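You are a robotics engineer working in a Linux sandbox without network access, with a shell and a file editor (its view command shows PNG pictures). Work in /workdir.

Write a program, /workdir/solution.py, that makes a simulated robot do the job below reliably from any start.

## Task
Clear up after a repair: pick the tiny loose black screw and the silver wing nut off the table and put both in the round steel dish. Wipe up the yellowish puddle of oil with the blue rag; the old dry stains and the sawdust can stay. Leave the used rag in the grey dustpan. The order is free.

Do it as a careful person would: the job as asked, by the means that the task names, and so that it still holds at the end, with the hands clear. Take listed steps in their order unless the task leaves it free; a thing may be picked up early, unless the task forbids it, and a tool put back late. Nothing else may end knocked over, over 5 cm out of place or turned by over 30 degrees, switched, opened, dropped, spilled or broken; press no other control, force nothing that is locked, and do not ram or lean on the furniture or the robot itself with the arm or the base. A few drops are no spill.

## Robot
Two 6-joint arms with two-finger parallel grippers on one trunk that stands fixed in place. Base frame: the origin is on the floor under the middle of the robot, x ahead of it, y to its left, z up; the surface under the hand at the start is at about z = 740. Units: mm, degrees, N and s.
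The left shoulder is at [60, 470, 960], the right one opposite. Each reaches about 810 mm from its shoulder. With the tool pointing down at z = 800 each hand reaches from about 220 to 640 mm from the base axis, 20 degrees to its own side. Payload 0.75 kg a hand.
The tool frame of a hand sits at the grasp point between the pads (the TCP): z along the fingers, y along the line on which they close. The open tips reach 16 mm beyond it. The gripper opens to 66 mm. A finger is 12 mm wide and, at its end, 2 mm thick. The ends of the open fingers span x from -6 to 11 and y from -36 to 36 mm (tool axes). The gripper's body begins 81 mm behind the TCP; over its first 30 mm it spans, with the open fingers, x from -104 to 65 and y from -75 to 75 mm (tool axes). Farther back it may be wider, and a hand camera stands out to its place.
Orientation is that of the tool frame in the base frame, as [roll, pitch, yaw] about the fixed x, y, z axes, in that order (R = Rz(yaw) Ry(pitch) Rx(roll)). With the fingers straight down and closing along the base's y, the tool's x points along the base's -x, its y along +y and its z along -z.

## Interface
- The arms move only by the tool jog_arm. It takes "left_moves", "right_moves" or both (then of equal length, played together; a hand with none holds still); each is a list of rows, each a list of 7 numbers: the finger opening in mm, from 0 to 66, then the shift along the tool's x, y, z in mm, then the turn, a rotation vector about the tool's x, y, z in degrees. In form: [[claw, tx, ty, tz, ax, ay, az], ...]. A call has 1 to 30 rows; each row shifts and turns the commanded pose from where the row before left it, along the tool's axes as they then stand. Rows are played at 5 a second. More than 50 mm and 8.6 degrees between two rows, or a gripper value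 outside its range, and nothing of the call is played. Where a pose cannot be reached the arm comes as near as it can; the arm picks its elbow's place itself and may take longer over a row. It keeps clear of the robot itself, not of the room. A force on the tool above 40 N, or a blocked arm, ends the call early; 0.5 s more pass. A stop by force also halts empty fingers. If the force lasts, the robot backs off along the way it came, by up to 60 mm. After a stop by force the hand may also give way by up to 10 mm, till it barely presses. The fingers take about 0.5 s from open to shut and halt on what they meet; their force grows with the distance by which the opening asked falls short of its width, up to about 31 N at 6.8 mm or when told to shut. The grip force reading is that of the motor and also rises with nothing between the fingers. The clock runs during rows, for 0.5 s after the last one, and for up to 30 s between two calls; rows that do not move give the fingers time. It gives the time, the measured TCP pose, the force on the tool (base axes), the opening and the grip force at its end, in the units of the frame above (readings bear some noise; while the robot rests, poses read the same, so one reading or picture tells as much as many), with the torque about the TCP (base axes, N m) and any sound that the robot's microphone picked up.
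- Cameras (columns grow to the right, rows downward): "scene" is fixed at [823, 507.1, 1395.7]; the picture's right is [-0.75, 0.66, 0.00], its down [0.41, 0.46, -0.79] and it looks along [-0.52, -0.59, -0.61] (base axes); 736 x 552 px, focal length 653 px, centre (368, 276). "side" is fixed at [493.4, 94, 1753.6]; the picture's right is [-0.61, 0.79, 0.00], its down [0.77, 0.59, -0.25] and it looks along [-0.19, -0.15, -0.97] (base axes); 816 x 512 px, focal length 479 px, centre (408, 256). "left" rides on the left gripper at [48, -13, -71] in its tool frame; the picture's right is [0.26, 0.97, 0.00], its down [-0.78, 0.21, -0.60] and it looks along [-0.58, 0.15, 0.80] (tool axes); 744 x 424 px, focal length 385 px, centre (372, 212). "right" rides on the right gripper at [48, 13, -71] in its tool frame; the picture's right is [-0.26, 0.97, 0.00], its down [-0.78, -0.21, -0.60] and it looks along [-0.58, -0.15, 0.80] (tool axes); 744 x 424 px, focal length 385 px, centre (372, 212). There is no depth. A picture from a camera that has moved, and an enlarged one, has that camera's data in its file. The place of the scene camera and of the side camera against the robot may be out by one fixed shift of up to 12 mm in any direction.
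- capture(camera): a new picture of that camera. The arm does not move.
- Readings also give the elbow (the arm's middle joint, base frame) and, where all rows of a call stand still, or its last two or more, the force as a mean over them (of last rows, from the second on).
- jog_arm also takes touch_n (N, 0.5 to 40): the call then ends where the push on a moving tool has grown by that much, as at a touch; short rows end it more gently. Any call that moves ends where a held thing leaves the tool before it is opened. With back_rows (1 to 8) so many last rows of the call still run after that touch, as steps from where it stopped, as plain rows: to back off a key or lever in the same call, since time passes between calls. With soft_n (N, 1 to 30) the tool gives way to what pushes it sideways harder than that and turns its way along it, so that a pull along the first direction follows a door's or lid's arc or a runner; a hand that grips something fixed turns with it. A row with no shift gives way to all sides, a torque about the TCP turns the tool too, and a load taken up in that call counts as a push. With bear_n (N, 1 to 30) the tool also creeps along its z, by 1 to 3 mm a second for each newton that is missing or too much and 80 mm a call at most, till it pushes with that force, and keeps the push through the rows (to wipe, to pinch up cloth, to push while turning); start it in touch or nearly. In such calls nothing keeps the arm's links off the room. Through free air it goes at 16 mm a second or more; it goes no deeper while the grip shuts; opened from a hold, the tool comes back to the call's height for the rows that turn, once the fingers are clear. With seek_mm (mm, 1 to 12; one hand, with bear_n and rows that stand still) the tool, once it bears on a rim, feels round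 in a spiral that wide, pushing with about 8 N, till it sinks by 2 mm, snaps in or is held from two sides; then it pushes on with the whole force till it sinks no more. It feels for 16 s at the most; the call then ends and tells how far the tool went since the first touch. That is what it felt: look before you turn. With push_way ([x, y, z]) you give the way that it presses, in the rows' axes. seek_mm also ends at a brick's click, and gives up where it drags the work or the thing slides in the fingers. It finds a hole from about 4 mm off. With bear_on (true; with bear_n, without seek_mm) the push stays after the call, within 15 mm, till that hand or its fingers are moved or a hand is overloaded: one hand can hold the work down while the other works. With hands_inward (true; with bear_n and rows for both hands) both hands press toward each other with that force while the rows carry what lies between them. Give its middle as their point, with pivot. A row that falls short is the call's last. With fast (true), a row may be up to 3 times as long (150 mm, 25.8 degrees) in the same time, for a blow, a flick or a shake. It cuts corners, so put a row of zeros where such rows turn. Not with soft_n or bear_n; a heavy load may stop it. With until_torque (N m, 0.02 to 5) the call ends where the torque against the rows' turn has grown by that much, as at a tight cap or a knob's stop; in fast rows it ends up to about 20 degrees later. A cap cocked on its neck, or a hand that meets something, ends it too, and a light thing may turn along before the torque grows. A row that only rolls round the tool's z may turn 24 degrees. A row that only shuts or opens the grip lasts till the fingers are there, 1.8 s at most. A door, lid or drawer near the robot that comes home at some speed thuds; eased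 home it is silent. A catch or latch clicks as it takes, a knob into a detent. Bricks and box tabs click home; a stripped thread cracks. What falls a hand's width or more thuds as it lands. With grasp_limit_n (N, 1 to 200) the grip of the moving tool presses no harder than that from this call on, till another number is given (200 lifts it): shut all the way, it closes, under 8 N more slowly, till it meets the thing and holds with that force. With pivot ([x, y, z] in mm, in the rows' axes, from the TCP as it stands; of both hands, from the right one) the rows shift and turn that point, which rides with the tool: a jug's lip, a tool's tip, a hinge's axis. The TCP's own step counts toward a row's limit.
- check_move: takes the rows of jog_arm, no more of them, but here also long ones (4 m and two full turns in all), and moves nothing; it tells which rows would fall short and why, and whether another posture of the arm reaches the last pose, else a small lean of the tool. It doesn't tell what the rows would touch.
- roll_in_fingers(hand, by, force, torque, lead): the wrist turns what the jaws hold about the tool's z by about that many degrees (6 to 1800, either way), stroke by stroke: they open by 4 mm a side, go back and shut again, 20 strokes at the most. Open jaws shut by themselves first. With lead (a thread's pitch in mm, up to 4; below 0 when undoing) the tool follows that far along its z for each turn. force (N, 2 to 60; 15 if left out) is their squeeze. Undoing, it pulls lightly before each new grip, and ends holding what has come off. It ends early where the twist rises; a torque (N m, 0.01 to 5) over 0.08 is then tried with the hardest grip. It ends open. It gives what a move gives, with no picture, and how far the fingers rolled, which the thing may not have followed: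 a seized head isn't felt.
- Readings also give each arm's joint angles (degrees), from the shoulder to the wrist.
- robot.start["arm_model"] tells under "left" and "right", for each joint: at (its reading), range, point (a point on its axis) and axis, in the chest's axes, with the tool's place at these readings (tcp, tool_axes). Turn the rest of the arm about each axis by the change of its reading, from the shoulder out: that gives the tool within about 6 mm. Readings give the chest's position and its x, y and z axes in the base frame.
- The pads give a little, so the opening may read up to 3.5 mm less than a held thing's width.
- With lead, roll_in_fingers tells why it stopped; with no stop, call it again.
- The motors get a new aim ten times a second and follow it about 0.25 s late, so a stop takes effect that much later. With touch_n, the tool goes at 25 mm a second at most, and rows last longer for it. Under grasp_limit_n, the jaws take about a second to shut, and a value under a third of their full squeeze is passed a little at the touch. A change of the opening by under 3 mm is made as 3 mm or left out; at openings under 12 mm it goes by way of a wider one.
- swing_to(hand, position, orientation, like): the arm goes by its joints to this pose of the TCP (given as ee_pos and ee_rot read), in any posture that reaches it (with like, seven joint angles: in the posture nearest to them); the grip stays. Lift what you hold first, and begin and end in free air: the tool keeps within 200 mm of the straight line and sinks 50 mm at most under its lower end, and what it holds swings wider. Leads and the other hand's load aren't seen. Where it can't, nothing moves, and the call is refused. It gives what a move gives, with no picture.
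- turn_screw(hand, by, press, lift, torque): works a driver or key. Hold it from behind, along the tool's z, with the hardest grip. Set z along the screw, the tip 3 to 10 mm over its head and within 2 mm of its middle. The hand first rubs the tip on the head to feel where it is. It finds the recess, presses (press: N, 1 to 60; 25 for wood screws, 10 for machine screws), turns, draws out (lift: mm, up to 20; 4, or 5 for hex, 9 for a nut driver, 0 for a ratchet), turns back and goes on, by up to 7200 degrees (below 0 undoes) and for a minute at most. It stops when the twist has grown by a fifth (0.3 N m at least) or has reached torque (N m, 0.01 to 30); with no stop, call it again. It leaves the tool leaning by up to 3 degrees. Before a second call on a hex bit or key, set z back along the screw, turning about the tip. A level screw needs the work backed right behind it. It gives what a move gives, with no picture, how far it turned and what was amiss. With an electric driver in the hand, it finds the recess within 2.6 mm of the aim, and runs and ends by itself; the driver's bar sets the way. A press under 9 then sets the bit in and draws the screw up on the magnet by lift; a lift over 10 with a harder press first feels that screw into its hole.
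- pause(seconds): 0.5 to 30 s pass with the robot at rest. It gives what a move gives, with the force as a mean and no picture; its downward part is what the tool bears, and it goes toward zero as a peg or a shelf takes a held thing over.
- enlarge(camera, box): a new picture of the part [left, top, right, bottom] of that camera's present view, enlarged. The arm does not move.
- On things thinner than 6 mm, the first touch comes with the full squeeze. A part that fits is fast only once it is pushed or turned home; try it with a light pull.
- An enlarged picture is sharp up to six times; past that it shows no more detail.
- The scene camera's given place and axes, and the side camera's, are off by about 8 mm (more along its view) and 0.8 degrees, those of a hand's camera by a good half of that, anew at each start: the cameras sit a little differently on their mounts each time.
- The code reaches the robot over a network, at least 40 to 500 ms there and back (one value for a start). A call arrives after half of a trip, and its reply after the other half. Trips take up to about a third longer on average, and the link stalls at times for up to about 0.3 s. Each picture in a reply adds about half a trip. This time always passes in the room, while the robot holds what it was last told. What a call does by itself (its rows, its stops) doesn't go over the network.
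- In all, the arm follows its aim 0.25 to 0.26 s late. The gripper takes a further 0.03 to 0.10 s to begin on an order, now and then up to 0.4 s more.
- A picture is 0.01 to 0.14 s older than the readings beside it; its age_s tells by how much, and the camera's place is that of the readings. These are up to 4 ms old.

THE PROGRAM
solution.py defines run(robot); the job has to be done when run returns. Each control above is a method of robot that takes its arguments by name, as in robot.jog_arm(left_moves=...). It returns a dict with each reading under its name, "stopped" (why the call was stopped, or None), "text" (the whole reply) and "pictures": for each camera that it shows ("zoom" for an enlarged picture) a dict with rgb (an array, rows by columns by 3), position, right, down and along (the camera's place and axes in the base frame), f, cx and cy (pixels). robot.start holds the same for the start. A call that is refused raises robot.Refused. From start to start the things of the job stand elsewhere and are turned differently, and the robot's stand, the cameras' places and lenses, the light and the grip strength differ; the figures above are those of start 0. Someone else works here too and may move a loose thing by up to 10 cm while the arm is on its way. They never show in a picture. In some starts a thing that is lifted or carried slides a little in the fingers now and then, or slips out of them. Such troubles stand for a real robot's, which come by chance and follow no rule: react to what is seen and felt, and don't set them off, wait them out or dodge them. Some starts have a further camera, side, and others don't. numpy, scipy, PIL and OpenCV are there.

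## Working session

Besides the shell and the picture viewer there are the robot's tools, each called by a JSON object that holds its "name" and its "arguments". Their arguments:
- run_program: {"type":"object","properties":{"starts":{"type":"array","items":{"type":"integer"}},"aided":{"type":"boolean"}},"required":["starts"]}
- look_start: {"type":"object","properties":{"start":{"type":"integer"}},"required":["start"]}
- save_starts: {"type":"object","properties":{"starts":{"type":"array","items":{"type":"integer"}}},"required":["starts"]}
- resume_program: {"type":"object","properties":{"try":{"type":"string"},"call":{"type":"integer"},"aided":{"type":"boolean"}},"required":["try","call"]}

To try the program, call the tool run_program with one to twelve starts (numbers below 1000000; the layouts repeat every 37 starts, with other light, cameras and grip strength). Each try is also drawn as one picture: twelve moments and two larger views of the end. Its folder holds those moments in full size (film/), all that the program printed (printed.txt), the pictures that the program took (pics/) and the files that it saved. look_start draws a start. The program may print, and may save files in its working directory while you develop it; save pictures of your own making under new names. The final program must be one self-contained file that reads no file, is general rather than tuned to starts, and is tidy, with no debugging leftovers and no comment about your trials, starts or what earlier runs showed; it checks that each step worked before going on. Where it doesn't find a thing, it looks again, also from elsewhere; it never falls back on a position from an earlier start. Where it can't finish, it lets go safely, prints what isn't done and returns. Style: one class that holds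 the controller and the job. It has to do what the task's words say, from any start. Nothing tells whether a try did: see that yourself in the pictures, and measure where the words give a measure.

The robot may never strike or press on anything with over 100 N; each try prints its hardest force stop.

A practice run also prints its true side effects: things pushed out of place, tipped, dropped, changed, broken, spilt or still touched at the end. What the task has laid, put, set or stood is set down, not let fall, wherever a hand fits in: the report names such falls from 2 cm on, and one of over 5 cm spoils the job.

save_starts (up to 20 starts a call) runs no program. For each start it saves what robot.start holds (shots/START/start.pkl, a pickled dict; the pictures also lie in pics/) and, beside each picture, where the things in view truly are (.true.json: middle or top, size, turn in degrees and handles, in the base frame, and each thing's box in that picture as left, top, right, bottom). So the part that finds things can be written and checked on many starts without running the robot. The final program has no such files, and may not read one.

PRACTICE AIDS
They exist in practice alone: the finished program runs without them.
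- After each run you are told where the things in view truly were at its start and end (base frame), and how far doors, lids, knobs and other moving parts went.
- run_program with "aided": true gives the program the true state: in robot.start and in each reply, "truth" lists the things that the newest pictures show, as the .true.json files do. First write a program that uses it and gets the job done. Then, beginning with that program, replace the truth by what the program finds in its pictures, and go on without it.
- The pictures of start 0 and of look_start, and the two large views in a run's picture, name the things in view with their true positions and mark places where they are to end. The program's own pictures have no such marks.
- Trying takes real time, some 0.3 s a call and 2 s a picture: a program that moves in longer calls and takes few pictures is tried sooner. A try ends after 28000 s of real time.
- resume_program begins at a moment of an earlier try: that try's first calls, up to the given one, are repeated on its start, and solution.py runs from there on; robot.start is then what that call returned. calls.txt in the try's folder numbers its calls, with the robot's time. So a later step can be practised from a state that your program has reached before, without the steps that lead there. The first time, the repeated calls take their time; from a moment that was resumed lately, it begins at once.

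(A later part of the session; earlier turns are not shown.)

```bash
cd /workdir; sed -n 420,740p dev/core.py
```

```text
        hinges = np.c_[np.sin(np.radians(side)), np.cos(np.radians(side)), 0 * side] * lean[:, None]
        rotations = (self.facing(outward, 0) @ Rotation.from_rotvec(-hinges, degrees=True).as_matrix()
                     @ Rotation.from_rotvec(roll[:, None] * UP, degrees=True).as_matrix())
        rise = -(rotations[:, 2] @ finger_points(min(gap, 16), [0]).T).min(1)
        offsets = rise[:, None] * UP - TIP * rotations[:, :, 2] * [1, 1, 0] * 0.7
        cost = lean / 12 + np.abs(roll) / 120 + 5 * np.abs(rotations[:, 2, 1])
        if axis is not None:
            cost += 10 * (rotations[:, :, 1] @ axis) ** 2
        wrists = spots[:, None] + offsets - WRIST * rotations[:, :, 2] - self.error[hand][6:9]
        order = np.flatnonzero(np.linalg.norm(wrists - chain.shoulder, axis=2).max(0) < REACH)
        body = offsets[order, None] + hand_points(hand, gap) @ rotations[order].transpose(0, 2, 1)
        room = np.min([self.clearance(spot + body, name).min(1) for spot in spots], 0)
        cost = np.where(room > 1, cost[order] + np.maximum(14 - room, 0) ** 2 / 25, np.inf)
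        for i in np.argsort(cost)[:20]:
            rotation, offset = rotations[order[i]], offsets[order[i]]
            guess = np.array([np.degrees(np.arctan2(outward[1], outward[0])), 20, 90, 0, 70, roll[order[i]]])
            joints = self.joints_for(hand, spots.mean(0) + offset, rotation, guess)
            if np.isfinite(cost[i]) and np.all((joints > chain.limits[:, 0] + 4) & (joints < chain.limits[:, 1] - 4)):
                return SimpleNamespace(hand=hand, rotation=rotation, offset=offset, cost=cost[i],
                                       position=spots[0] + offset)
        return None

    @staticmethod
    def cheapest(plans):
        return min((plan for plan in plans if plan), key=lambda plan: plan.cost, default=None)

    def plan_in_dish(self, hand, name):
        centre = at_height(self.things['dish'].position, DISH_FLOOR + 2)
        toward = self.facing(self.chain[hand].shoulder - centre, 0)
        spots = [centre - radius * (turn([0, 0, angle]) @ toward[:, 0])
                 for radius, angle in ((22, 90), (22, -90), (30, 45), (30, -45), (34, 0), (25, 180))]
        return self.cheapest(self.plan(hand, spot, 26, name) for spot in spots)

    def plan_handover(self, hand, name, gap):
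        """A free place on the table where this hand can leave a thing for the other one."""
        spots = plane_grid((260, -160, 540, 161), 20, TABLE + 1).reshape(-1, 3)
        room = np.min([self.clearance(spots + height * UP, name) for height in (-100, 0, 30)], 0)
        free = np.minimum(self.footing(spots, name), spots[:, 0] - PLANK_FRONT - 30)
        if name in PARTS and self.oil is not None and len(self.oil):
            free = np.minimum(free, apart(spots[:, None], self.oil).min(1) + 15)
        stretch = np.max([apart(spots, self.chain[h].shoulder) for h in HANDS], 0)
        for spot in spots[np.argsort(stretch - 4 * np.minimum(free, 90 if name == 'rag' else 60))[:12]]:
            plans = {h: self.plan(h, spot, gap, name) for h in HANDS}
            if all(plans.values()):
                return plans[hand]
        return None

    def footing(self, points, besides=None):
        """Distance along the table from the dish, the dustpan and the parts; below zero inside them."""
        gaps = [np.full(points.shape[:-1], np.inf)]
        for name, thing in self.things.items():
            if name == 'dish':
                gaps.append(apart(points, thing.position) - 75)
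            elif name == 'dustpan':
                x, y, _ = np.moveaxis((points - thing.position) @ turn([0, 0, thing.yaw]), -1, 0)
                gaps += [np.maximum(np.abs(x - 24) - 110, np.abs(y) - 123), np.maximum(np.abs(x + 147) - 63, np.abs(y) - 13)]
            elif name in PARTS and name != besides:
                gaps.append(apart(points, thing.position) - SHAPES[name].size / 2)
        return np.min(gaps, 0)

    def support(self, point):
        """Height of what lies under a point."""
        if 'dish' in self.things and apart(point, self.things['dish'].position) < 66:
            return DISH_FLOOR
        return TABLE + (4 if self.in_dustpan(point) else 0)

    def in_dustpan(self, points):
        if 'dustpan' not in self.things:
            return False
        pan = self.things['dustpan']
        x, y, _ = np.moveaxis((points - pan.position) @ turn([0, 0, pan.yaw]), -1, 0)
        return (np.abs(x - 24) < 110) & (np.abs(y) < 123)

    # Motion

    def aim(self, hand, joints):
        """The pose to command for these joint readings: it leads them by their sag and friction."""
        position, rotation, _ = self.forward(hand, joints)
        lever = apart(position - WRIST * rotation[:, 2], self.chain[hand].shoulder) / 1000
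        lead = self.trim[hand] + [[-0.17, -0.11 - 5.11 * lever, -0.68, -0.17, -0.29, -0.18],
                                  [0.17, 0.57 - 1.67 * lever, 0.06, 0.17, 0.2, 0.18]]
        return self.forward(hand, joints + lead.mean(0) + self.way[hand] * (lead[1] - lead[0]) / 2)[:2]

    def synchronise(self, hand):
        """Rows are steps from the commanded pose, so make that pose a known one."""
        self.way[hand] = np.zeros(6)
        position, rotation = self.command[hand] = self.aim(hand, self.joints(hand))
        self.state = self.robot.swing_to(
            hand=hand, position=position.tolist(), like=list(self.state[hand + '_joint angles']),
            orientation=Rotation.from_matrix(rotation).as_euler('xyz', degrees=True).tolist())

    def move(self, hand, *poses, step=35.0, free=True):
        """Go through these poses in straight lines. Tells whether the hand got there."""
        joints = self.joints(hand)
        origin, facing = self.pose(hand, joints)
        rows = []
        for position, rotation in poses:
            swivel = turn_between(facing, rotation)
            count = int(max(np.linalg.norm(position - origin) / step, np.linalg.norm(swivel) / 6.5)) + 1
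            for share in np.arange(1, count + 1) / count:
                new = self.joints_for(hand, origin + (position - origin) * share, facing @ turn(swivel * share), joints)
                self.way[hand] = np.clip(self.way[hand] + (new - joints) / 0.08, -1, 1)
                joints = new
                (p0, r0), (p1, r1) = self.command[hand], self.aim(hand, joints)
                spin = turn_between(r0, r1)
                parts = int(max(np.linalg.norm(p1 - p0) / 48, np.linalg.norm(spin) / 8.3)) + 1
                rows += [[self.gap[hand], *((p1 - p0) @ r0 @ turn(spin * i / parts) / parts), *(spin / parts)]
                         for i in range(parts)]
                self.command[hand] = p1, r1
            origin, facing = position, rotation
        for first in range(0, len(rows), 30):
            self.state = self.robot.jog_arm(**{hand + '_moves': np.array(rows[first:first + 30]).tolist()})
            if self.state['stopped']:
                break
        miss = np.linalg.norm(self.pose(hand)[0] - self.pose(hand, joints)[0])
        if self.state['stopped'] or miss > (12 if free else 25):
            self.synchronise(hand)
            return False
        if free:
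            lag = np.clip(joints - self.joints(hand), -0.5, 0.5)
            self.trim[hand] += 0.7 * lag * [self.way[hand] == -1, self.way[hand] == 1]
        return True

    def travel(self, hand, position, rotation, lowest, step=35.0):
        """Go up, across at the lowest clear height from lowest on, and down."""
        origin, facing = self.pose(hand)
        swivel, body = turn_between(facing, rotation), hand_points(hand, self.gap[hand])
        swept = np.array([at_height(origin + (position - origin) * share, 0) + body @ (facing @ turn(swivel * share)).T
                          for share in np.linspace(0, 1, 30)])
        height = lowest
        while height < CRUISE and self.clearance(swept + height * UP).min() < 10:
            height += 4
        return self.move(hand, (at_height(origin, max(height, origin[2])), facing),
                         (at_height(position, max(height, position[2])), rotation), (position, rotation), step=step)

    def grip(self, hand, gap):
        self.gap[hand] = float(gap)
        self.state = self.robot.jog_arm(**{hand + '_moves': [[float(gap), 0, 0, 0, 0, 0, 0]] * 2})

    def holds(self, hand):
        return self.gap[hand] == 0 and self.state[hand + '_finger_gap'] > 0.5

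    def park(self, hand):
        """Take an empty hand up and out of the way."""
        for _ in range(3):
            position, rotation = self.pose(hand)
            if position[2] < CRUISE - 60:
                self.move(hand, (position + 45 * UP, rotation), step=12)
            self.gap[hand] = OPEN
            if self.travel(hand, *self.station(hand, *PARK), CRUISE):
                break
        self.busy = None

    # Cameras

    def look(self, camera, box=None):
        if box is None:
            picture = self.robot.capture(camera=camera)['pictures'][camera]
        else:
            picture = self.robot.enlarge(camera=camera, box=[float(v) for v in box])['pictures']['zoom']
        rgb = np.asarray(picture['rgb'], np.float32)
        view = SimpleNamespace(
            camera=camera, rgb=rgb, shade=np.log(cv2.cvtColor(rgb, cv2.COLOR_RGB2GRAY) + 3), white=self.white[camera],
            f=picture['f'], centre=np.array([picture['cx'], picture['cy']], float),
            given=(np.array(picture['position'], float), np.array([picture[k] for k in ('right', 'down', 'along')], float)))
        if camera in HANDS:
            view.joints = self.joints(camera)
            view.read = self.forward(camera, view.joints)[:2]
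        return self.correct(view)

    def correct(self, view):
        """Give a view the camera's real place and axes."""
        (position, axes), error = view.given, self.error[view.camera]
        if view.camera in HANDS:
            (p0, r0), (p1, r1) = view.read, self.pose(view.camera, view.joints)
            r2 = r1 @ turn(error[9:])
            view.position = p1 + TIP * r1[:, 2] + r2 @ ((position - p0) @ r0 + self.mount[view.camera] - TIP * UP)
            view.axes = axes @ r0 @ r2.T
        else:
            view.position, view.axes = position + error[3:], axes @ turn(error[:3]).T
        return view

    def zoom(self, camera, point, radius):
        """A list with an enlarged view of the surroundings of a point, or an empty one if they are out of sight."""
        whole = self.overview[camera]
        if camera in HANDS:
            whole = self.correct(SimpleNamespace(**{**vars(whole), 'joints': self.joints(camera)}))
        corners = project(whole, point + np.r_[ring(radius, 0), ring(radius / 2, radius / 2)])
        low, high = np.clip([corners.min(0) - 10, corners.max(0) + 10], 0, whole.shade.shape[::-1])
        return [self.look(camera, [*low, *high])] if np.all(high - low > 20) else []

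    def observe(self, point, radius):
        """Fresh views of the surroundings of a point, from the fixed cameras and from the idle hands."""
        idle = [hand for hand in HANDS if hand != self.busy]
        for hand in idle:
            position = self.station(hand, *PARK)[0]
            slant = np.degrees(np.arctan2(apart(point, position) + 40, position[2] + 70 - point[2]))
            rotation = self.facing(point - position, slant - 24)
            if np.linalg.norm(turn_between(self.pose(hand)[1], rotation)) > 4:
                self.move(hand, (position, rotation))
        return [view for camera in (*self.fixed, *idle) for view in self.zoom(camera, point, radius)]

    def tour(self, stations):
        """Views from the fixed cameras and from both hands at these stations."""
        views = [self.look(camera) for camera in self.fixed]
        for hand in HANDS:
            for station in stations:
                self.move(hand, self.station(hand, *station))
                views.append(self.look(hand))
            self.park(hand)
        return views

    def calibrate_mount(self, hand, views):
        """Find how the hand's camera sits against the fingers, from their outline."""
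        view, shade = views[-1], np.max([v.shade for v in views], axis=0)
        points, outward = finger_edges(self.state[hand + '_finger_gap'])
        position, rotation = self.pose(hand, view.joints)
        shift = np.zeros(3)
        for span in (12, 5, 2, 0.8, 0.3):
            shifts, image = lattice(shift, span, 13), np.exp(blur(shade, 0.7 + span / 3))
            inside, outside = (
                sample(image, project(view, position + (points + aside * outward - shifts[:, None]) @ rotation.T))
                for aside in (-0.25 - span / 6, 0.25 + span / 6))
            shift = shifts[(outside - inside).sum(1).argmax()]
        self.mount[hand] = shift

    def calibrate(self, views):
        """Find the errors of arms and cameras by making all views agree on the table's speckle."""
        for hand in HANDS:
            self.calibrate_mount(hand, [view for view in views if view.camera == hand])
        step = 1.25
        grid = plane_grid(BENCH, step, TABLE)
        spread = np.concatenate([[3, 1, 1, 5, 1.5, 4, 2, 2, 3, 0.4, 0.4, 0.4] if name in HANDS else [0.6] * 3 + [9] * 3
                                 for name in self.error])
        cuts = np.cumsum([len(error) for error in self.error.values()])[:-1]

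        def misfit(errors):
            self.error = dict(zip(self.error, np.split(errors, cuts)))
            terms = [errors / spread]
            for view in views:
                self.correct(view)
                if view.camera in HANDS:
                    terms.append((self.pose(view.camera, view.joints)[0] - view.read[0]) / 10)
            for a, b, in_a, in_b in links:
                terms.append((project(b, on_plane(a, in_a, TABLE)) - in_b).ravel() / 2)
                terms.append((project(a, on_plane(b, in_b, TABLE)) - in_a).ravel() / 2)
            return np.concatenate(terms)

        for reach in (44, 36, 8):
            grains = [grain(self.correct(view), grid) for view in views]
            links = []
            for i, a in enumerate(views):
                for j, b in enumerate(views[:i]):
                    pairs = match_grain(grains[i], grains[j], reach)
                    if pairs is not None:
                        spots = grid[0, 0] + np.insert(pairs * step, 2, 0, axis=2)
                        links.append((a, b, project(a, spots[:, 0]), project(b, spots[:, 1])))
            start = np.concatenate(list(self.error.values()))
            misfit(least_squares(misfit, start, loss='soft_l1', x_scale=spread, max_nfev=15).x)
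        for camera, white in self.white.items():
            table = np.vstack([sample(view.rgb, project(view, grid))[bare]
                               for view, (_, bare) in zip(views, grains) if view.camera == camera])
            if len(table):
                white[:] = np.log(np.median(table, axis=0) + 3)
        self.overview = {view.camera: view for view in views}
        self.links = links

    # Finding things

    def candidates(self, name, views, box):
        """The likeliest places of a rigid thing in this part of the bench."""
        if name in PARTS:
            grid = plane_grid(box, 1.5, TABLE + 6)
            merit = specks(views, grid, name == 'screw') * self.could_lie_at(name, grid)
            seeds = grid[merit > 0][np.argsort(-merit[merit > 0])[:10]]
            return fit_shape(name, views, [at_height(seed, self.support(seed)) for seed in seeds], 12)
        counts = np.ceil(np.subtract(box[2:], box[:2]) / 220)
        span = np.max(np.subtract(box[2:], box[:2]) / counts) / 2
        return fit_shape(name, views, plane_grid(box, 2 * span, TABLE).reshape(-1, 3) + [span, span, 0], span)

    def detect(self, name, views, box):
        """Look for a thing in this part of the bench and remember it. Returns it, or None."""
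        if name == 'rag':
            thing = self.detect_rag(views, box)
        else:
            fits = self.candidates(name, views, box)
            if name in PARTS:
                fits = (fit_shape(name, self.observe(fit.position, 30), [fit.position], 7)[0] for fit in fits[:3])
            thing = next((fit for fit in fits if fit.score > SHAPES[name].sure), None)
        if thing:
            self.things[name] = thing
        return thing

    def could_lie_at(self, name, points):
        near = np.min([apart(points, self.chain[hand].shoulder) for hand in HANDS], 0) < 730
        other = [apart(points, self.things[part].position) > 12 for part in PARTS if part != name and part in self.things]
        return np.all([near, points[..., 0] > PLANK_FRONT, *other], 0)

    def detect_rag(self, views, box):
        step = 3.0
        grid = plane_grid(box, step, TABLE + 10)
        cloth = ndimage.binary_fill_holes(largest(colour_maps(views, grid)[0] > 0.55))
        if cloth.sum() * step ** 2 < 3000:
            return None
        depth = ndimage.distance_transform_edt(np.pad(cloth, 1))[1:-1, 1:-1] * step
        return SimpleNamespace(position=grid[cloth].mean(0), points=grid[cloth], depth=depth[cloth])

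    def find(self, name):
        """See a thing afresh: first where it last was, then all over the bench, from one set of places and another."""
        last = self.things.pop(name, None)
        if last:
            radius = 250 if name == 'rag' else 120
            extent = radius + (0 if name == 'rag' else SHAPES[name].size / 2)
            if self.detect(name, self.observe(last.position, extent), square(last.position, radius)):
                return self.things[name]
        for stations in (SURVEY, SEARCH):
            if self.detect(name, self.tour(stations), BENCH):
                return self.things[name]
        return None

    def has_moved(self, name):
```

```bash
cd /workdir; sed -n 740,1010p dev/core.py; cat dev/devcls.py dev/sh.py dev/ev1.py dev/build.sh dev/m2.py
```

```text
    def has_moved(self, name):
        """Whether the dish or the dustpan is now somewhere else."""
        last = self.things[name]
        views = self.observe(last.position, 110 + SHAPES[name].size / 2)
        still = fit_shape(name, views, [last.position], SHAPES[name].step)[0]
        now = self.detect(name, views, square(last.position, 110))
        if now and apart(now.position, last.position) > 8 and now.merit > 1.6 * still.merit:
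            return True
        self.things[name] = last
        return False

    def detect_oil(self, views):
        """Update the points where there is oil. The first time, that is the largest oily patch on the table."""
        if self.puddle is None:
            grid = plane_grid(BENCH, 2.0, TABLE)
            patch = largest((colour_maps(views, grid)[1] > 0.17) & (self.footing(grid) > 0))
            if patch.sum() > 100:
                self.puddle = self.oil = grid[patch]
        else:
            grid = plane_grid(square(self.puddle.mean(0), 110), 2.0, TABLE)
            _, oil, seen = colour_maps(views, grid)
            distance = apart(grid[:, :, None], self.puddle[::7]).min(2)
            left = ndimage.binary_opening((oil > np.where(distance < 8, 0.1, 0.17)) & (distance < 50), np.ones((2, 2)))
            hidden = ~seen & (apart(grid[:, :, None], self.oil[::3]).min(2, initial=np.inf) < 3)
            self.oil = grid[left | hidden]

    # The screw and the wing nut

    def in_dish(self, name):
        return (name in self.things and 'dish' in self.things
                and apart(self.things[name].position, self.things['dish'].position) < 64)

    def sight(self, hand, name, span):
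        """See a part again with the hand that is over it. Returns it, or None if it is not there."""
        place = self.things[name].position
        part = fit_shape(name, self.zoom(hand, place, span + SHAPES[name].size), [place], span)[0]
        if part.score < SHAPES[name].sure:
            return None
        self.things[name] = part
        return part

    def pick_part(self, hand, name):
        part = self.things[name]
        depth = 0.5 + min(self.misses[name], 3)
        grasp = self.plan(hand, part.position, 30, name, part.axis)
        self.gap[hand] = 30.0
        if not (self.travel(hand, grasp.position + 80 * UP, grasp.rotation, CRUISE)
                and self.move(hand, (grasp.position + 32 * UP, grasp.rotation), step=12)):
            return False
        part = self.sight(hand, name, 14)
        grasp = part and self.plan(hand, part.position, 30, name, part.axis)
        if not (grasp and self.move(hand, (grasp.position + 28 * UP, grasp.rotation), step=8)):
            return False
        for _ in range(3):
            if not self.move(hand, (part.position + grasp.offset + 2 * UP, grasp.rotation), step=7):
                return False
            part = self.sight(hand, name, 8)
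            if not part:
                return False
            along, across, _ = (part.position + grasp.offset - self.pose(hand)[0]) * [1, 1, 0] @ grasp.rotation
            if abs(along) < 2.0 and abs(across) < 3.0:
                break
        self.move(hand, (part.position + grasp.offset - depth * UP, grasp.rotation), step=4, free=False)
        self.grip(hand, 0)
        if self.holds(hand):
            self.move(hand, (part.position + grasp.offset + 25 * UP, grasp.rotation), step=8)
        self.misses[name] += not self.holds(hand)
        return self.holds(hand)

    def carry(self, hand, name, position, rotation, lowest):
        """Travel with a thing in the fingers. Tells whether it arrived with the hand."""
        for _ in range(3):
            arrived = self.travel(hand, position, rotation, lowest, step=25)
            self.things[name].position = at_height(self.pose(hand)[0], TABLE)
            if arrived or not self.holds(hand):
                break
        return arrived and self.holds(hand)

    def set_down(self, hand, name, place, gap):
        self.move(hand, (place.position, place.rotation), step=12, free=False)
        self.things[name].position = at_height(self.pose(hand)[0] - place.offset, TABLE)
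        self.grip(hand, gap)

    def put_in_dish(self, hand, name):
        height = DISH_RIM + TIP + 12
        for _ in range(4):
            place = self.plan_in_dish(hand, name)
            if not place:
                return self.hand_over(hand, name, 26, height)
            if not self.carry(hand, name, at_height(place.position, height), place.rotation, height):
                return
            if self.has_moved('dish'):
                continue
            self.move(hand, (place.position + 6 * UP, place.rotation), step=10)
            if not self.has_moved('dish'):
                return self.set_down(hand, name, place, 26)

    def hand_over(self, hand, name, gap, height):
        place = self.plan_handover(hand, name, gap)
        if place and self.carry(hand, name, at_height(place.position, height), place.rotation, height):
            self.set_down(hand, name, place, gap)

    def let_go(self, hand, name):
        """Set down on free table whatever the hand still holds, and take the hand away."""
        if self.holds(hand):
            position, rotation = self.pose(hand)
            spots = plane_grid(square(position, 150), 15, TABLE + 1).reshape(-1, 3)
            free = np.minimum(self.footing(spots, name), spots[:, 0] - PLANK_FRONT - 40)
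            spots = spots[np.argsort(apart(spots, position) - 5 * np.minimum(free, 40))[:8]]
            place = self.cheapest(self.plan(hand, spot, 30, name) for spot in spots)
            height = RAG_CRUISE if name == 'rag' else DISH_RIM + TIP + 12
            if place and self.carry(hand, name, at_height(place.position, height), place.rotation, height):
                self.set_down(hand, name, place, 30)
        if self.gap[hand] == 0:
            self.grip(hand, 30)
        self.park(hand)

    def stow_part(self, name):
        """Put a part in the dish, by way of the other hand if need be. Tells whether it is seen there."""
        for _ in range(9):
            if name not in self.things or 'dish' not in self.things or self.in_dish(name):
                break
            part = self.things[name]
            grasps = [self.plan(hand, part.position, 30, name, part.axis) for hand in HANDS]
            grasp = (self.cheapest(g for g in grasps if g and self.plan_in_dish(g.hand, name))
                     or self.cheapest(grasps))
            if not grasp:
                break
            self.busy = grasp.hand
            if self.pick_part(grasp.hand, name):
                self.put_in_dish(grasp.hand, name)
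            self.let_go(grasp.hand, name)
            self.has_moved('dish')
            self.find(name)
        return self.in_dish(name)

    # The rag

    def plan_pinch(self, hand):
        rag = self.things['rag']
        merit = np.minimum(rag.depth, 35) - 0.5 * apart(rag.points, rag.position)
        merit -= 2 * np.maximum(apart(rag.points, self.chain[hand].shoulder) - 685, 0)
        merit -= 2 * np.maximum(30 - self.clearance(rag.points), 0)
        for i in np.argsort(-merit)[:400:40]:
            pinch = self.plan(hand, at_height(rag.points[i], self.support(rag.points[i]) + 2), 50)
            if pinch and rag.depth[i] > 8:
                pinch.cost += apart(rag.points[i], rag.position) / 10
                return pinch
        return None

    def pick_rag(self, pinch):
        hand, spot = pinch.hand, pinch.position - pinch.offset
        self.gap[hand] = 50.0
        if not (self.travel(hand, pinch.position + 60 * UP, pinch.rotation, CRUISE)
                and self.move(hand, (pinch.position + 25 * UP, pinch.rotation), step=12, free=False)):
            return False
        last = self.things['rag']
        rag = self.detect('rag', [self.look(hand), *self.observe(spot, 200)], square(spot, 200))
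        if not rag or apart(rag.position, last.position) > 30:
            return False
        self.move(hand, (pinch.position - 2 * min(self.misses['rag'], 3) * UP, pinch.rotation), step=10, free=False)
        self.grip(hand, 0)
        if self.holds(hand):
            self.move(hand, (pinch.position + 100 * UP, pinch.rotation), step=15)
        self.misses['rag'] += not self.holds(hand)
        return self.holds(hand)

    def is_wiped(self):
        return self.oil is not None and len(self.oil) < 3

    def plan_wipe(self, hand):
        return self.plan(hand, strokes(self.oil), 4)

    def plan_in_dustpan(self, hand):
        pan = self.things['dustpan']
        return self.plan(hand, at_height(pan.position, TABLE + 18), 50)

    def wipe(self, hand):
        """One go over the oil and a look at what is left. Tells whether the hand still has the rag."""
        path, wiping = strokes(self.oil), self.plan_wipe(hand)
        first = at_height(self.oil.mean(0), TABLE) + wiping.offset
        if not self.carry(hand, 'rag', at_height(first, RAG_CRUISE), wiping.rotation, RAG_CRUISE):
            return False
        if self.move(hand, (first + 15 * UP, wiping.rotation), step=20, free=False):
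            self.move(hand, *[(spot + wiping.offset - 3 * UP, wiping.rotation) for spot in (*path, *path[-2::-1])],
                      step=12, free=False)
        away = at_height(self.chain[hand].shoulder - first, 0)
        aside = at_height(first + away / np.linalg.norm(away) * min(170, np.linalg.norm(away) - 280), RAG_CRUISE)
        if not self.carry(hand, 'rag', aside, wiping.rotation, RAG_CRUISE):
            return False
        self.detect_oil(self.observe(self.puddle.mean(0), 110))
        return True

    def put_in_dustpan(self, hand):
        for _ in range(4):
            place = self.plan_in_dustpan(hand)
            if not place:
                return self.hand_over(hand, 'rag', 50, RAG_CRUISE)
            if not self.carry(hand, 'rag', at_height(place.position, RAG_CRUISE), place.rotation, RAG_CRUISE):
                return
            if not self.has_moved('dustpan'):
                return self.set_down(hand, 'rag', place, 50)

    def is_discarded(self):
        return 'rag' in self.things and np.mean(self.in_dustpan(self.things['rag'].points)) > 0.9

    def use_rag(self):
        """Wipe up the oil and leave the rag in the dustpan, passing it between the hands if need be."""
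        wipes = 0
        for _ in range(9):
            wet = self.oil is not None and not self.is_wiped() and wipes < 6
            if 'rag' not in self.things or (not wet and (self.is_discarded() or 'dustpan' not in self.things)):
                break
            next_step = self.plan_wipe if wet else self.plan_in_dustpan
            pinches = [self.plan_pinch(hand) for hand in HANDS]
            pinch = self.cheapest(p for p in pinches if p and next_step(p.hand)) or self.cheapest(pinches)
            if not pinch:
                break
            hand = self.busy = pinch.hand
            held = self.pick_rag(pinch)
            while held and wet and self.plan_wipe(hand):
                held = self.wipe(hand)
                wipes += 1
                wet = not self.is_wiped() and wipes < 6
            if held and wet:
                self.hand_over(hand, 'rag', 50, RAG_CRUISE)
            elif held and 'dustpan' in self.things:
                self.put_in_dustpan(hand)
            self.let_go(hand, 'rag')
            self.find('rag')
            if self.puddle is not None:
                self.detect_oil(self.observe(self.puddle.mean(0), 110))

    # The job

    def survey(self):
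        for hand in HANDS:
            self.synchronise(hand)
        for hand in HANDS:
            self.park(hand)
        views = self.tour(SURVEY)
        self.calibrate(views)
        for attempt in range(2):
            missing = [name for name in ('dish', 'dustpan', *PARTS, 'rag')
                       if name not in self.things and not self.detect(name, views, BENCH)]
            if self.puddle is None:
                self.detect_oil(views)
            if attempt or not (missing or self.puddle is None):
                break
            views = self.tour(SEARCH)
        return views

    def work(self):
        self.survey()
        for name in PARTS:
            self.stow_part(name)
        self.use_rag()
        undone = [f'the {name} is not in the dish' for name in PARTS if not self.in_dish(name)]
        undone += [] if self.is_wiped() else ['the oil is not wiped up']
        undone += [] if self.is_discarded() else ['the rag is not in the dustpan']
        print('Not done: ' + '; '.join(undone) + '.' if undone else 'Done.')


def run(robot):
    Cleanup(robot).work()


import pickle, time, traceback, copy
TN={'screw':'hex socket screw','wing nut':'wing nut','dish':'steel parts dish','dustpan':'dustpan_top','rag':'shop rag'}
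class Spy:
    def __init__(s,robot,dev): s._r=robot; s._d=dev; s.start=robot.start; s.Refused=robot.Refused
    def __getattr__(s,k):
        f=getattr(s._r,k)
        def g(**kw):
            r=f(**kw); s._d.note(r)
            if r.get('stopped'): s._d.log('   !!',k,r['stopped'])
            return r
        return g
_fit_shape=fit_shape
DEV=None
def fit_shape(name,views,seeds,span):
    t=time.process_time(); fs=_fit_shape(name,views,seeds,span); d=DEV
    if not fs or not views: return fs
    f=fs[0]
    if d:
        tp=d.tp(name)
        d.log('   fit %s v%d.. n%d span%.0f -> %s yaw %.0f rest %d score %.2f %s next %s | err %s  %.1fs'%(name,views[0].id,len(views),span,f.position.round(1),f.yaw,[p is f.pieces for p,_ in SHAPES[name].rests].index(True),f.score,f.each.round(2),[round(float(g.score),2) for g in fs[1:] if apart(g.position,f.position)>10],None if tp is None else (f.position-tp)[:2].round(1),time.process_time()-t))
        d.fits.append(dict(name=name,views=[v.id for v in views],seeds=np.array(seeds),span=span,T=d.T.get(TN[name])))
    return fs
class Dev(Cleanup):
    def __init__(s, robot):
        global DEV; DEV=s
        s.f=open('log.txt','w'); s.shots=[]; s.T={}; s.fits=[]; s.tag=''
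        super().__init__(Spy(robot,s)); s.note(robot.start)
    def note(s,r):
        for t in r.get('truth',[]) or []: s.T[t['name']+('_top' if 'top' in t else '')]=t
    def tp(s,name):
        t=s.T.get(TN[name]); return None if t is None else np.array(t.get('top',t.get('centre')),float)
    def log(s,*a): print(*a,file=s.f,flush=True)
    def look(s,camera,box=None):
        v=super().look(camera,box); v.tag=s.tag; v.id=len(s.shots); s.shots.append(v); v.gap=s.state.get(camera+'_finger_gap'); v.T=dict(s.T); return v
    def move(s,hand,*poses,**kw):
        ok=super().move(hand,*poses,**kw); p,R=s.pose(hand)
        if not ok or p[2]<900: s.log('%5.1f %s -> %s err %s lean %.0f F %s gap %.1f'%(s.state['clock'],hand,poses[-1][0].round(0),(p-poses[-1][0]).round(1),np.degrees(np.arccos(-R[2,2])),s.state[hand+'_contact_force'],s.state[hand+'_finger_gap']), '' if ok else 'FAILED')
        return ok
    def grip(s,hand,gap):
        super().grip(hand,gap); s.log('%5.1f %s grip %s -> %.1f/%.1f %s'%(s.state['clock'],hand,gap,s.state[hand+'_finger_gap'],s.state[hand+'_gripper_force'],s.pose(hand)[0].round(1)))
    def detect_oil(s,views):
        super().detect_oil(views); s.log('   oil v%d..'%views[0].id,None if s.oil is None else (len(s.oil),s.oil.mean(0).round(0) if len(s.oil) else ''))
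    def detect_rag(s,views,box):
        r=super().detect_rag(views,box); s.log('   rag v%d..'%views[0].id,r and (r.position.round(0),len(r.points)*9,round(float(np.mean(s.in_dustpan(r.points))),2)),s.tp('rag')); return r
    def calibrate(s,views):
        super().calibrate(views)
        s.log('links',len(s.links),[sum(len(x) for a,b,x,y in s.links if a is v or b is v) for v in views],'res %.2f'%np.mean(np.concatenate([np.abs(project(b,on_plane(a,x,TABLE))-y).ravel() for a,b,x,y in s.links])))
        for k,v in s.error.items(): s.log(k,v,s.mount.get(k),np.exp(s.white[k]).round(0))
    def save(s):
        for v in s.shots: v.rgb=v.rgb.astype(np.uint8); del v.shade
        pickle.dump(dict(shots=s.shots,T=s.T,error=s.error,mount=s.mount,fits=s.fits,puddle=s.puddle),open('shots.pkl','wb'))
def _traced(n):
    f=getattr(Dev,n)
    def g(s,*a,**k):
        s.tag=n; s.log('%5.1f > %s %s'%(s.state['clock'],n,[x for x in a if isinstance(x,str)])); return f(s,*a,**k)
    setattr(Dev,n,g)
for _n in('pick_part','put_in_dish','hand_over','let_go','find','pick_rag','wipe','put_in_dustpan','tour','has_moved'): _traced(_n)
def run(robot):
    np.set_printoptions(precision=2,suppress=True,linewidth=200)
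    c=Dev(robot)
    try: job(c)
    except Exception: c.log(traceback.format_exc()); raise
    finally: c.log('cpu %.0f'%time.process_time()); c.save()
def job(c): c.work()
import sys,pickle,cv2,numpy as np; sys.path.insert(0,'/workdir/dev')
from mont import montage
from core import project
def load(d):
    D=pickle.load(open(d+'/shots.pkl','rb'))
    for v in D['shots']:
        v.rgb=v.rgb.astype(np.float32); v.shade=np.log(cv2.cvtColor(v.rgb,cv2.COLOR_RGB2GRAY)+3)
    return D
if __name__=='__main__':
    D=load(sys.argv[1]); S=D['shots']
    if len(sys.argv)==2: print(' '.join('%d:%s/%s'%(i,s.camera,s.tag) for i,s in enumerate(S)))
    else:
        cols=int(sys.argv[2]); sc=float(sys.argv[3]); ims=[]
        for i in sys.argv[4:]:
            s=S[int(i)]; im=s.rgb.astype(np.uint8); cv2.putText(im,'%s %s'%(i,s.tag),(10,30),0,1,(255,0,0),2)
            for n,t in getattr(s,'T',D['T']).items():
                if n in('hex socket screw','wing nut','steel parts dish'):
                    c=np.array(t['centre'],float); 
                    for z in t['foot_top_z']:
                        c[2]=z; u=project(s,c); cv2.drawMarker(im,(int(u[0]),int(u[1])),(255,0,255),cv2.MARKER_CROSS,7,1)
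            ims.append(im)
        montage(ims,cols,'/workdir/view/a.png',sc)
import sys,time,glob; sys.path.insert(0,'/workdir/dev')
import core; from core import *
from sh import load
import truth
np.set_printoptions(precision=1,suppress=True,linewidth=200)
TN={'screw':'hex socket screw','wing nut':'wing nut','dish':'steel parts dish','dustpan':'dustpan_top','rag':'shop rag'}
def mk(D):
    c=Cleanup(SimpleNamespace(start=truth.load(0))); c.error=D['error']; return c
def ev(run,drop=()):
    D=load(run); views=[v for v in D['shots'][:8] if v.camera not in drop]; c=mk(D); T=views[-1].T; out=run[5:].ljust(12)
    for name in('dish','dustpan',*PARTS):
        t=time.time(); fs=c.candidates(name,views,BENCH); tt=T.get(TN[name]); c.things[name]=fs[0]
        tp=np.array(tt.get('top',tt.get('centre')),float) if tt else fs[0].position
        G=[f for f in fs if apart(f.position,tp)<15]; B=[f for f in fs if apart(f.position,tp)>=15]
        m=lambda L,k:max([getattr(f,k) for f in L],default=0)
        out+=' | %s %.2f/%.2f s %.2f/%.2f'%(name[:4],m(G,'merit'),m(B,'merit'),m(G,'score'),m(B,'score'))
        if B and name in PARTS and m(B,'merit')>.5*m(G,'merit'): out+=' %s'%B[0].position[:2].round(0)
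    return out
def both(r): return ev(r)+'\n'+ev(r,('side',))
if __name__=='__main__':
    from multiprocessing import Pool
    cv2.setNumThreads(1)
    for o in Pool(2).imap(both,sys.argv[1:]): print(o,flush=True)
#!/bin/sh
cd /workdir; cat "$@" > solution.py
import sys; sys.path.insert(0,'/workdir/dev')
from sh import *
from core import *
def ring(r,z,n=24):
    a=np.linspace(0,2*np.pi,n,endpoint=False); return np.c_[r*np.cos(a),r*np.sin(a),np.full(n,z)]
def wing(s):
    a=ring(1,0,16); e=np.c_[a[:,0]*9.3,a[:,2],a[:,1]*3.7]@turn([0,-47,0]).T+[11.6,0,11.6]
    return np.r_[e+[0,1.1,0],e-[0,1.1,0]]*[s,1,1]
P={'dustpan_top':[[(88,-120,2),(133,-121,0),(133,121,0),(88,120,2)],[(-85,-122,51),(-85,122,51),(-85,122,0),(-85,-122,0)],
   *[[(-85,s,51),(-20,s,42),(133,s,3),(-85,s,0)] for s in(-122,122)],[(-85,-12,40),(-206,-12,55),(-206,12,55),(-85,12,40)]],
 'steel parts dish':[ring(74,41),np.r_[ring(74,41),ring(61,0)]],
 'wing nut':[np.r_[ring(6,0),ring(4.8,7)],ring(4.8,7),ring(3,7),wing(1),wing(-1)],
 'hex socket screw':[np.r_[ring(4.25,10),ring(4.25,15)],np.r_[ring(2.5,0),ring(2.5,10)]]}
ims=[]
for run,name,idx,half in[('009_start29','dustpan_top',(0,2,6),200),('009_start29','steel parts dish',(0,14),90),('009_start0','steel parts dish',(0,),90),('009_start29','wing nut',(15,),26),('009_start0','wing nut',(15,18),26),('010_start2','wing nut',(1,),26),('010_start2','hex socket screw',(1,),15),('009_start0','hex socket screw',(9,),15)]:
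    D=load('runs/'+run); S=D['shots']; t=D['T'][name]
    c=np.array([*t.get('top',t.get('centre'))[:2],740.]); R=turn([0,0,t['yaw']])
    for i in idx:
        v=S[i]; 
        if run=='010_start2': c=on_plane(v,np.array([473,475.]) if name=='wing nut' else np.array([318,411.]),740)
        u=project(v,c+[0,0,8]); k=v.f*half/np.linalg.norm(c-v.position); sc=240/k
        M=np.array([[sc,0,240-sc*(u[0]-.5)],[0,sc,200-sc*(u[1]-.5)]]); im=cv2.warpAffine(v.rgb.astype(np.uint8),M,(480,400),flags=cv2.INTER_CUBIC)
        for p in P[name]:
            q=(project(v,c+np.array(p)@R.T)-.5)@M[:,:2].T+M[:,2]; cv2.polylines(im,[cv2.convexHull((q*16).astype(np.int32))],True,(255,0,0),1,cv2.LINE_AA,4)
        ims.append(im)
montage(ims,4,'view/a.png')
```

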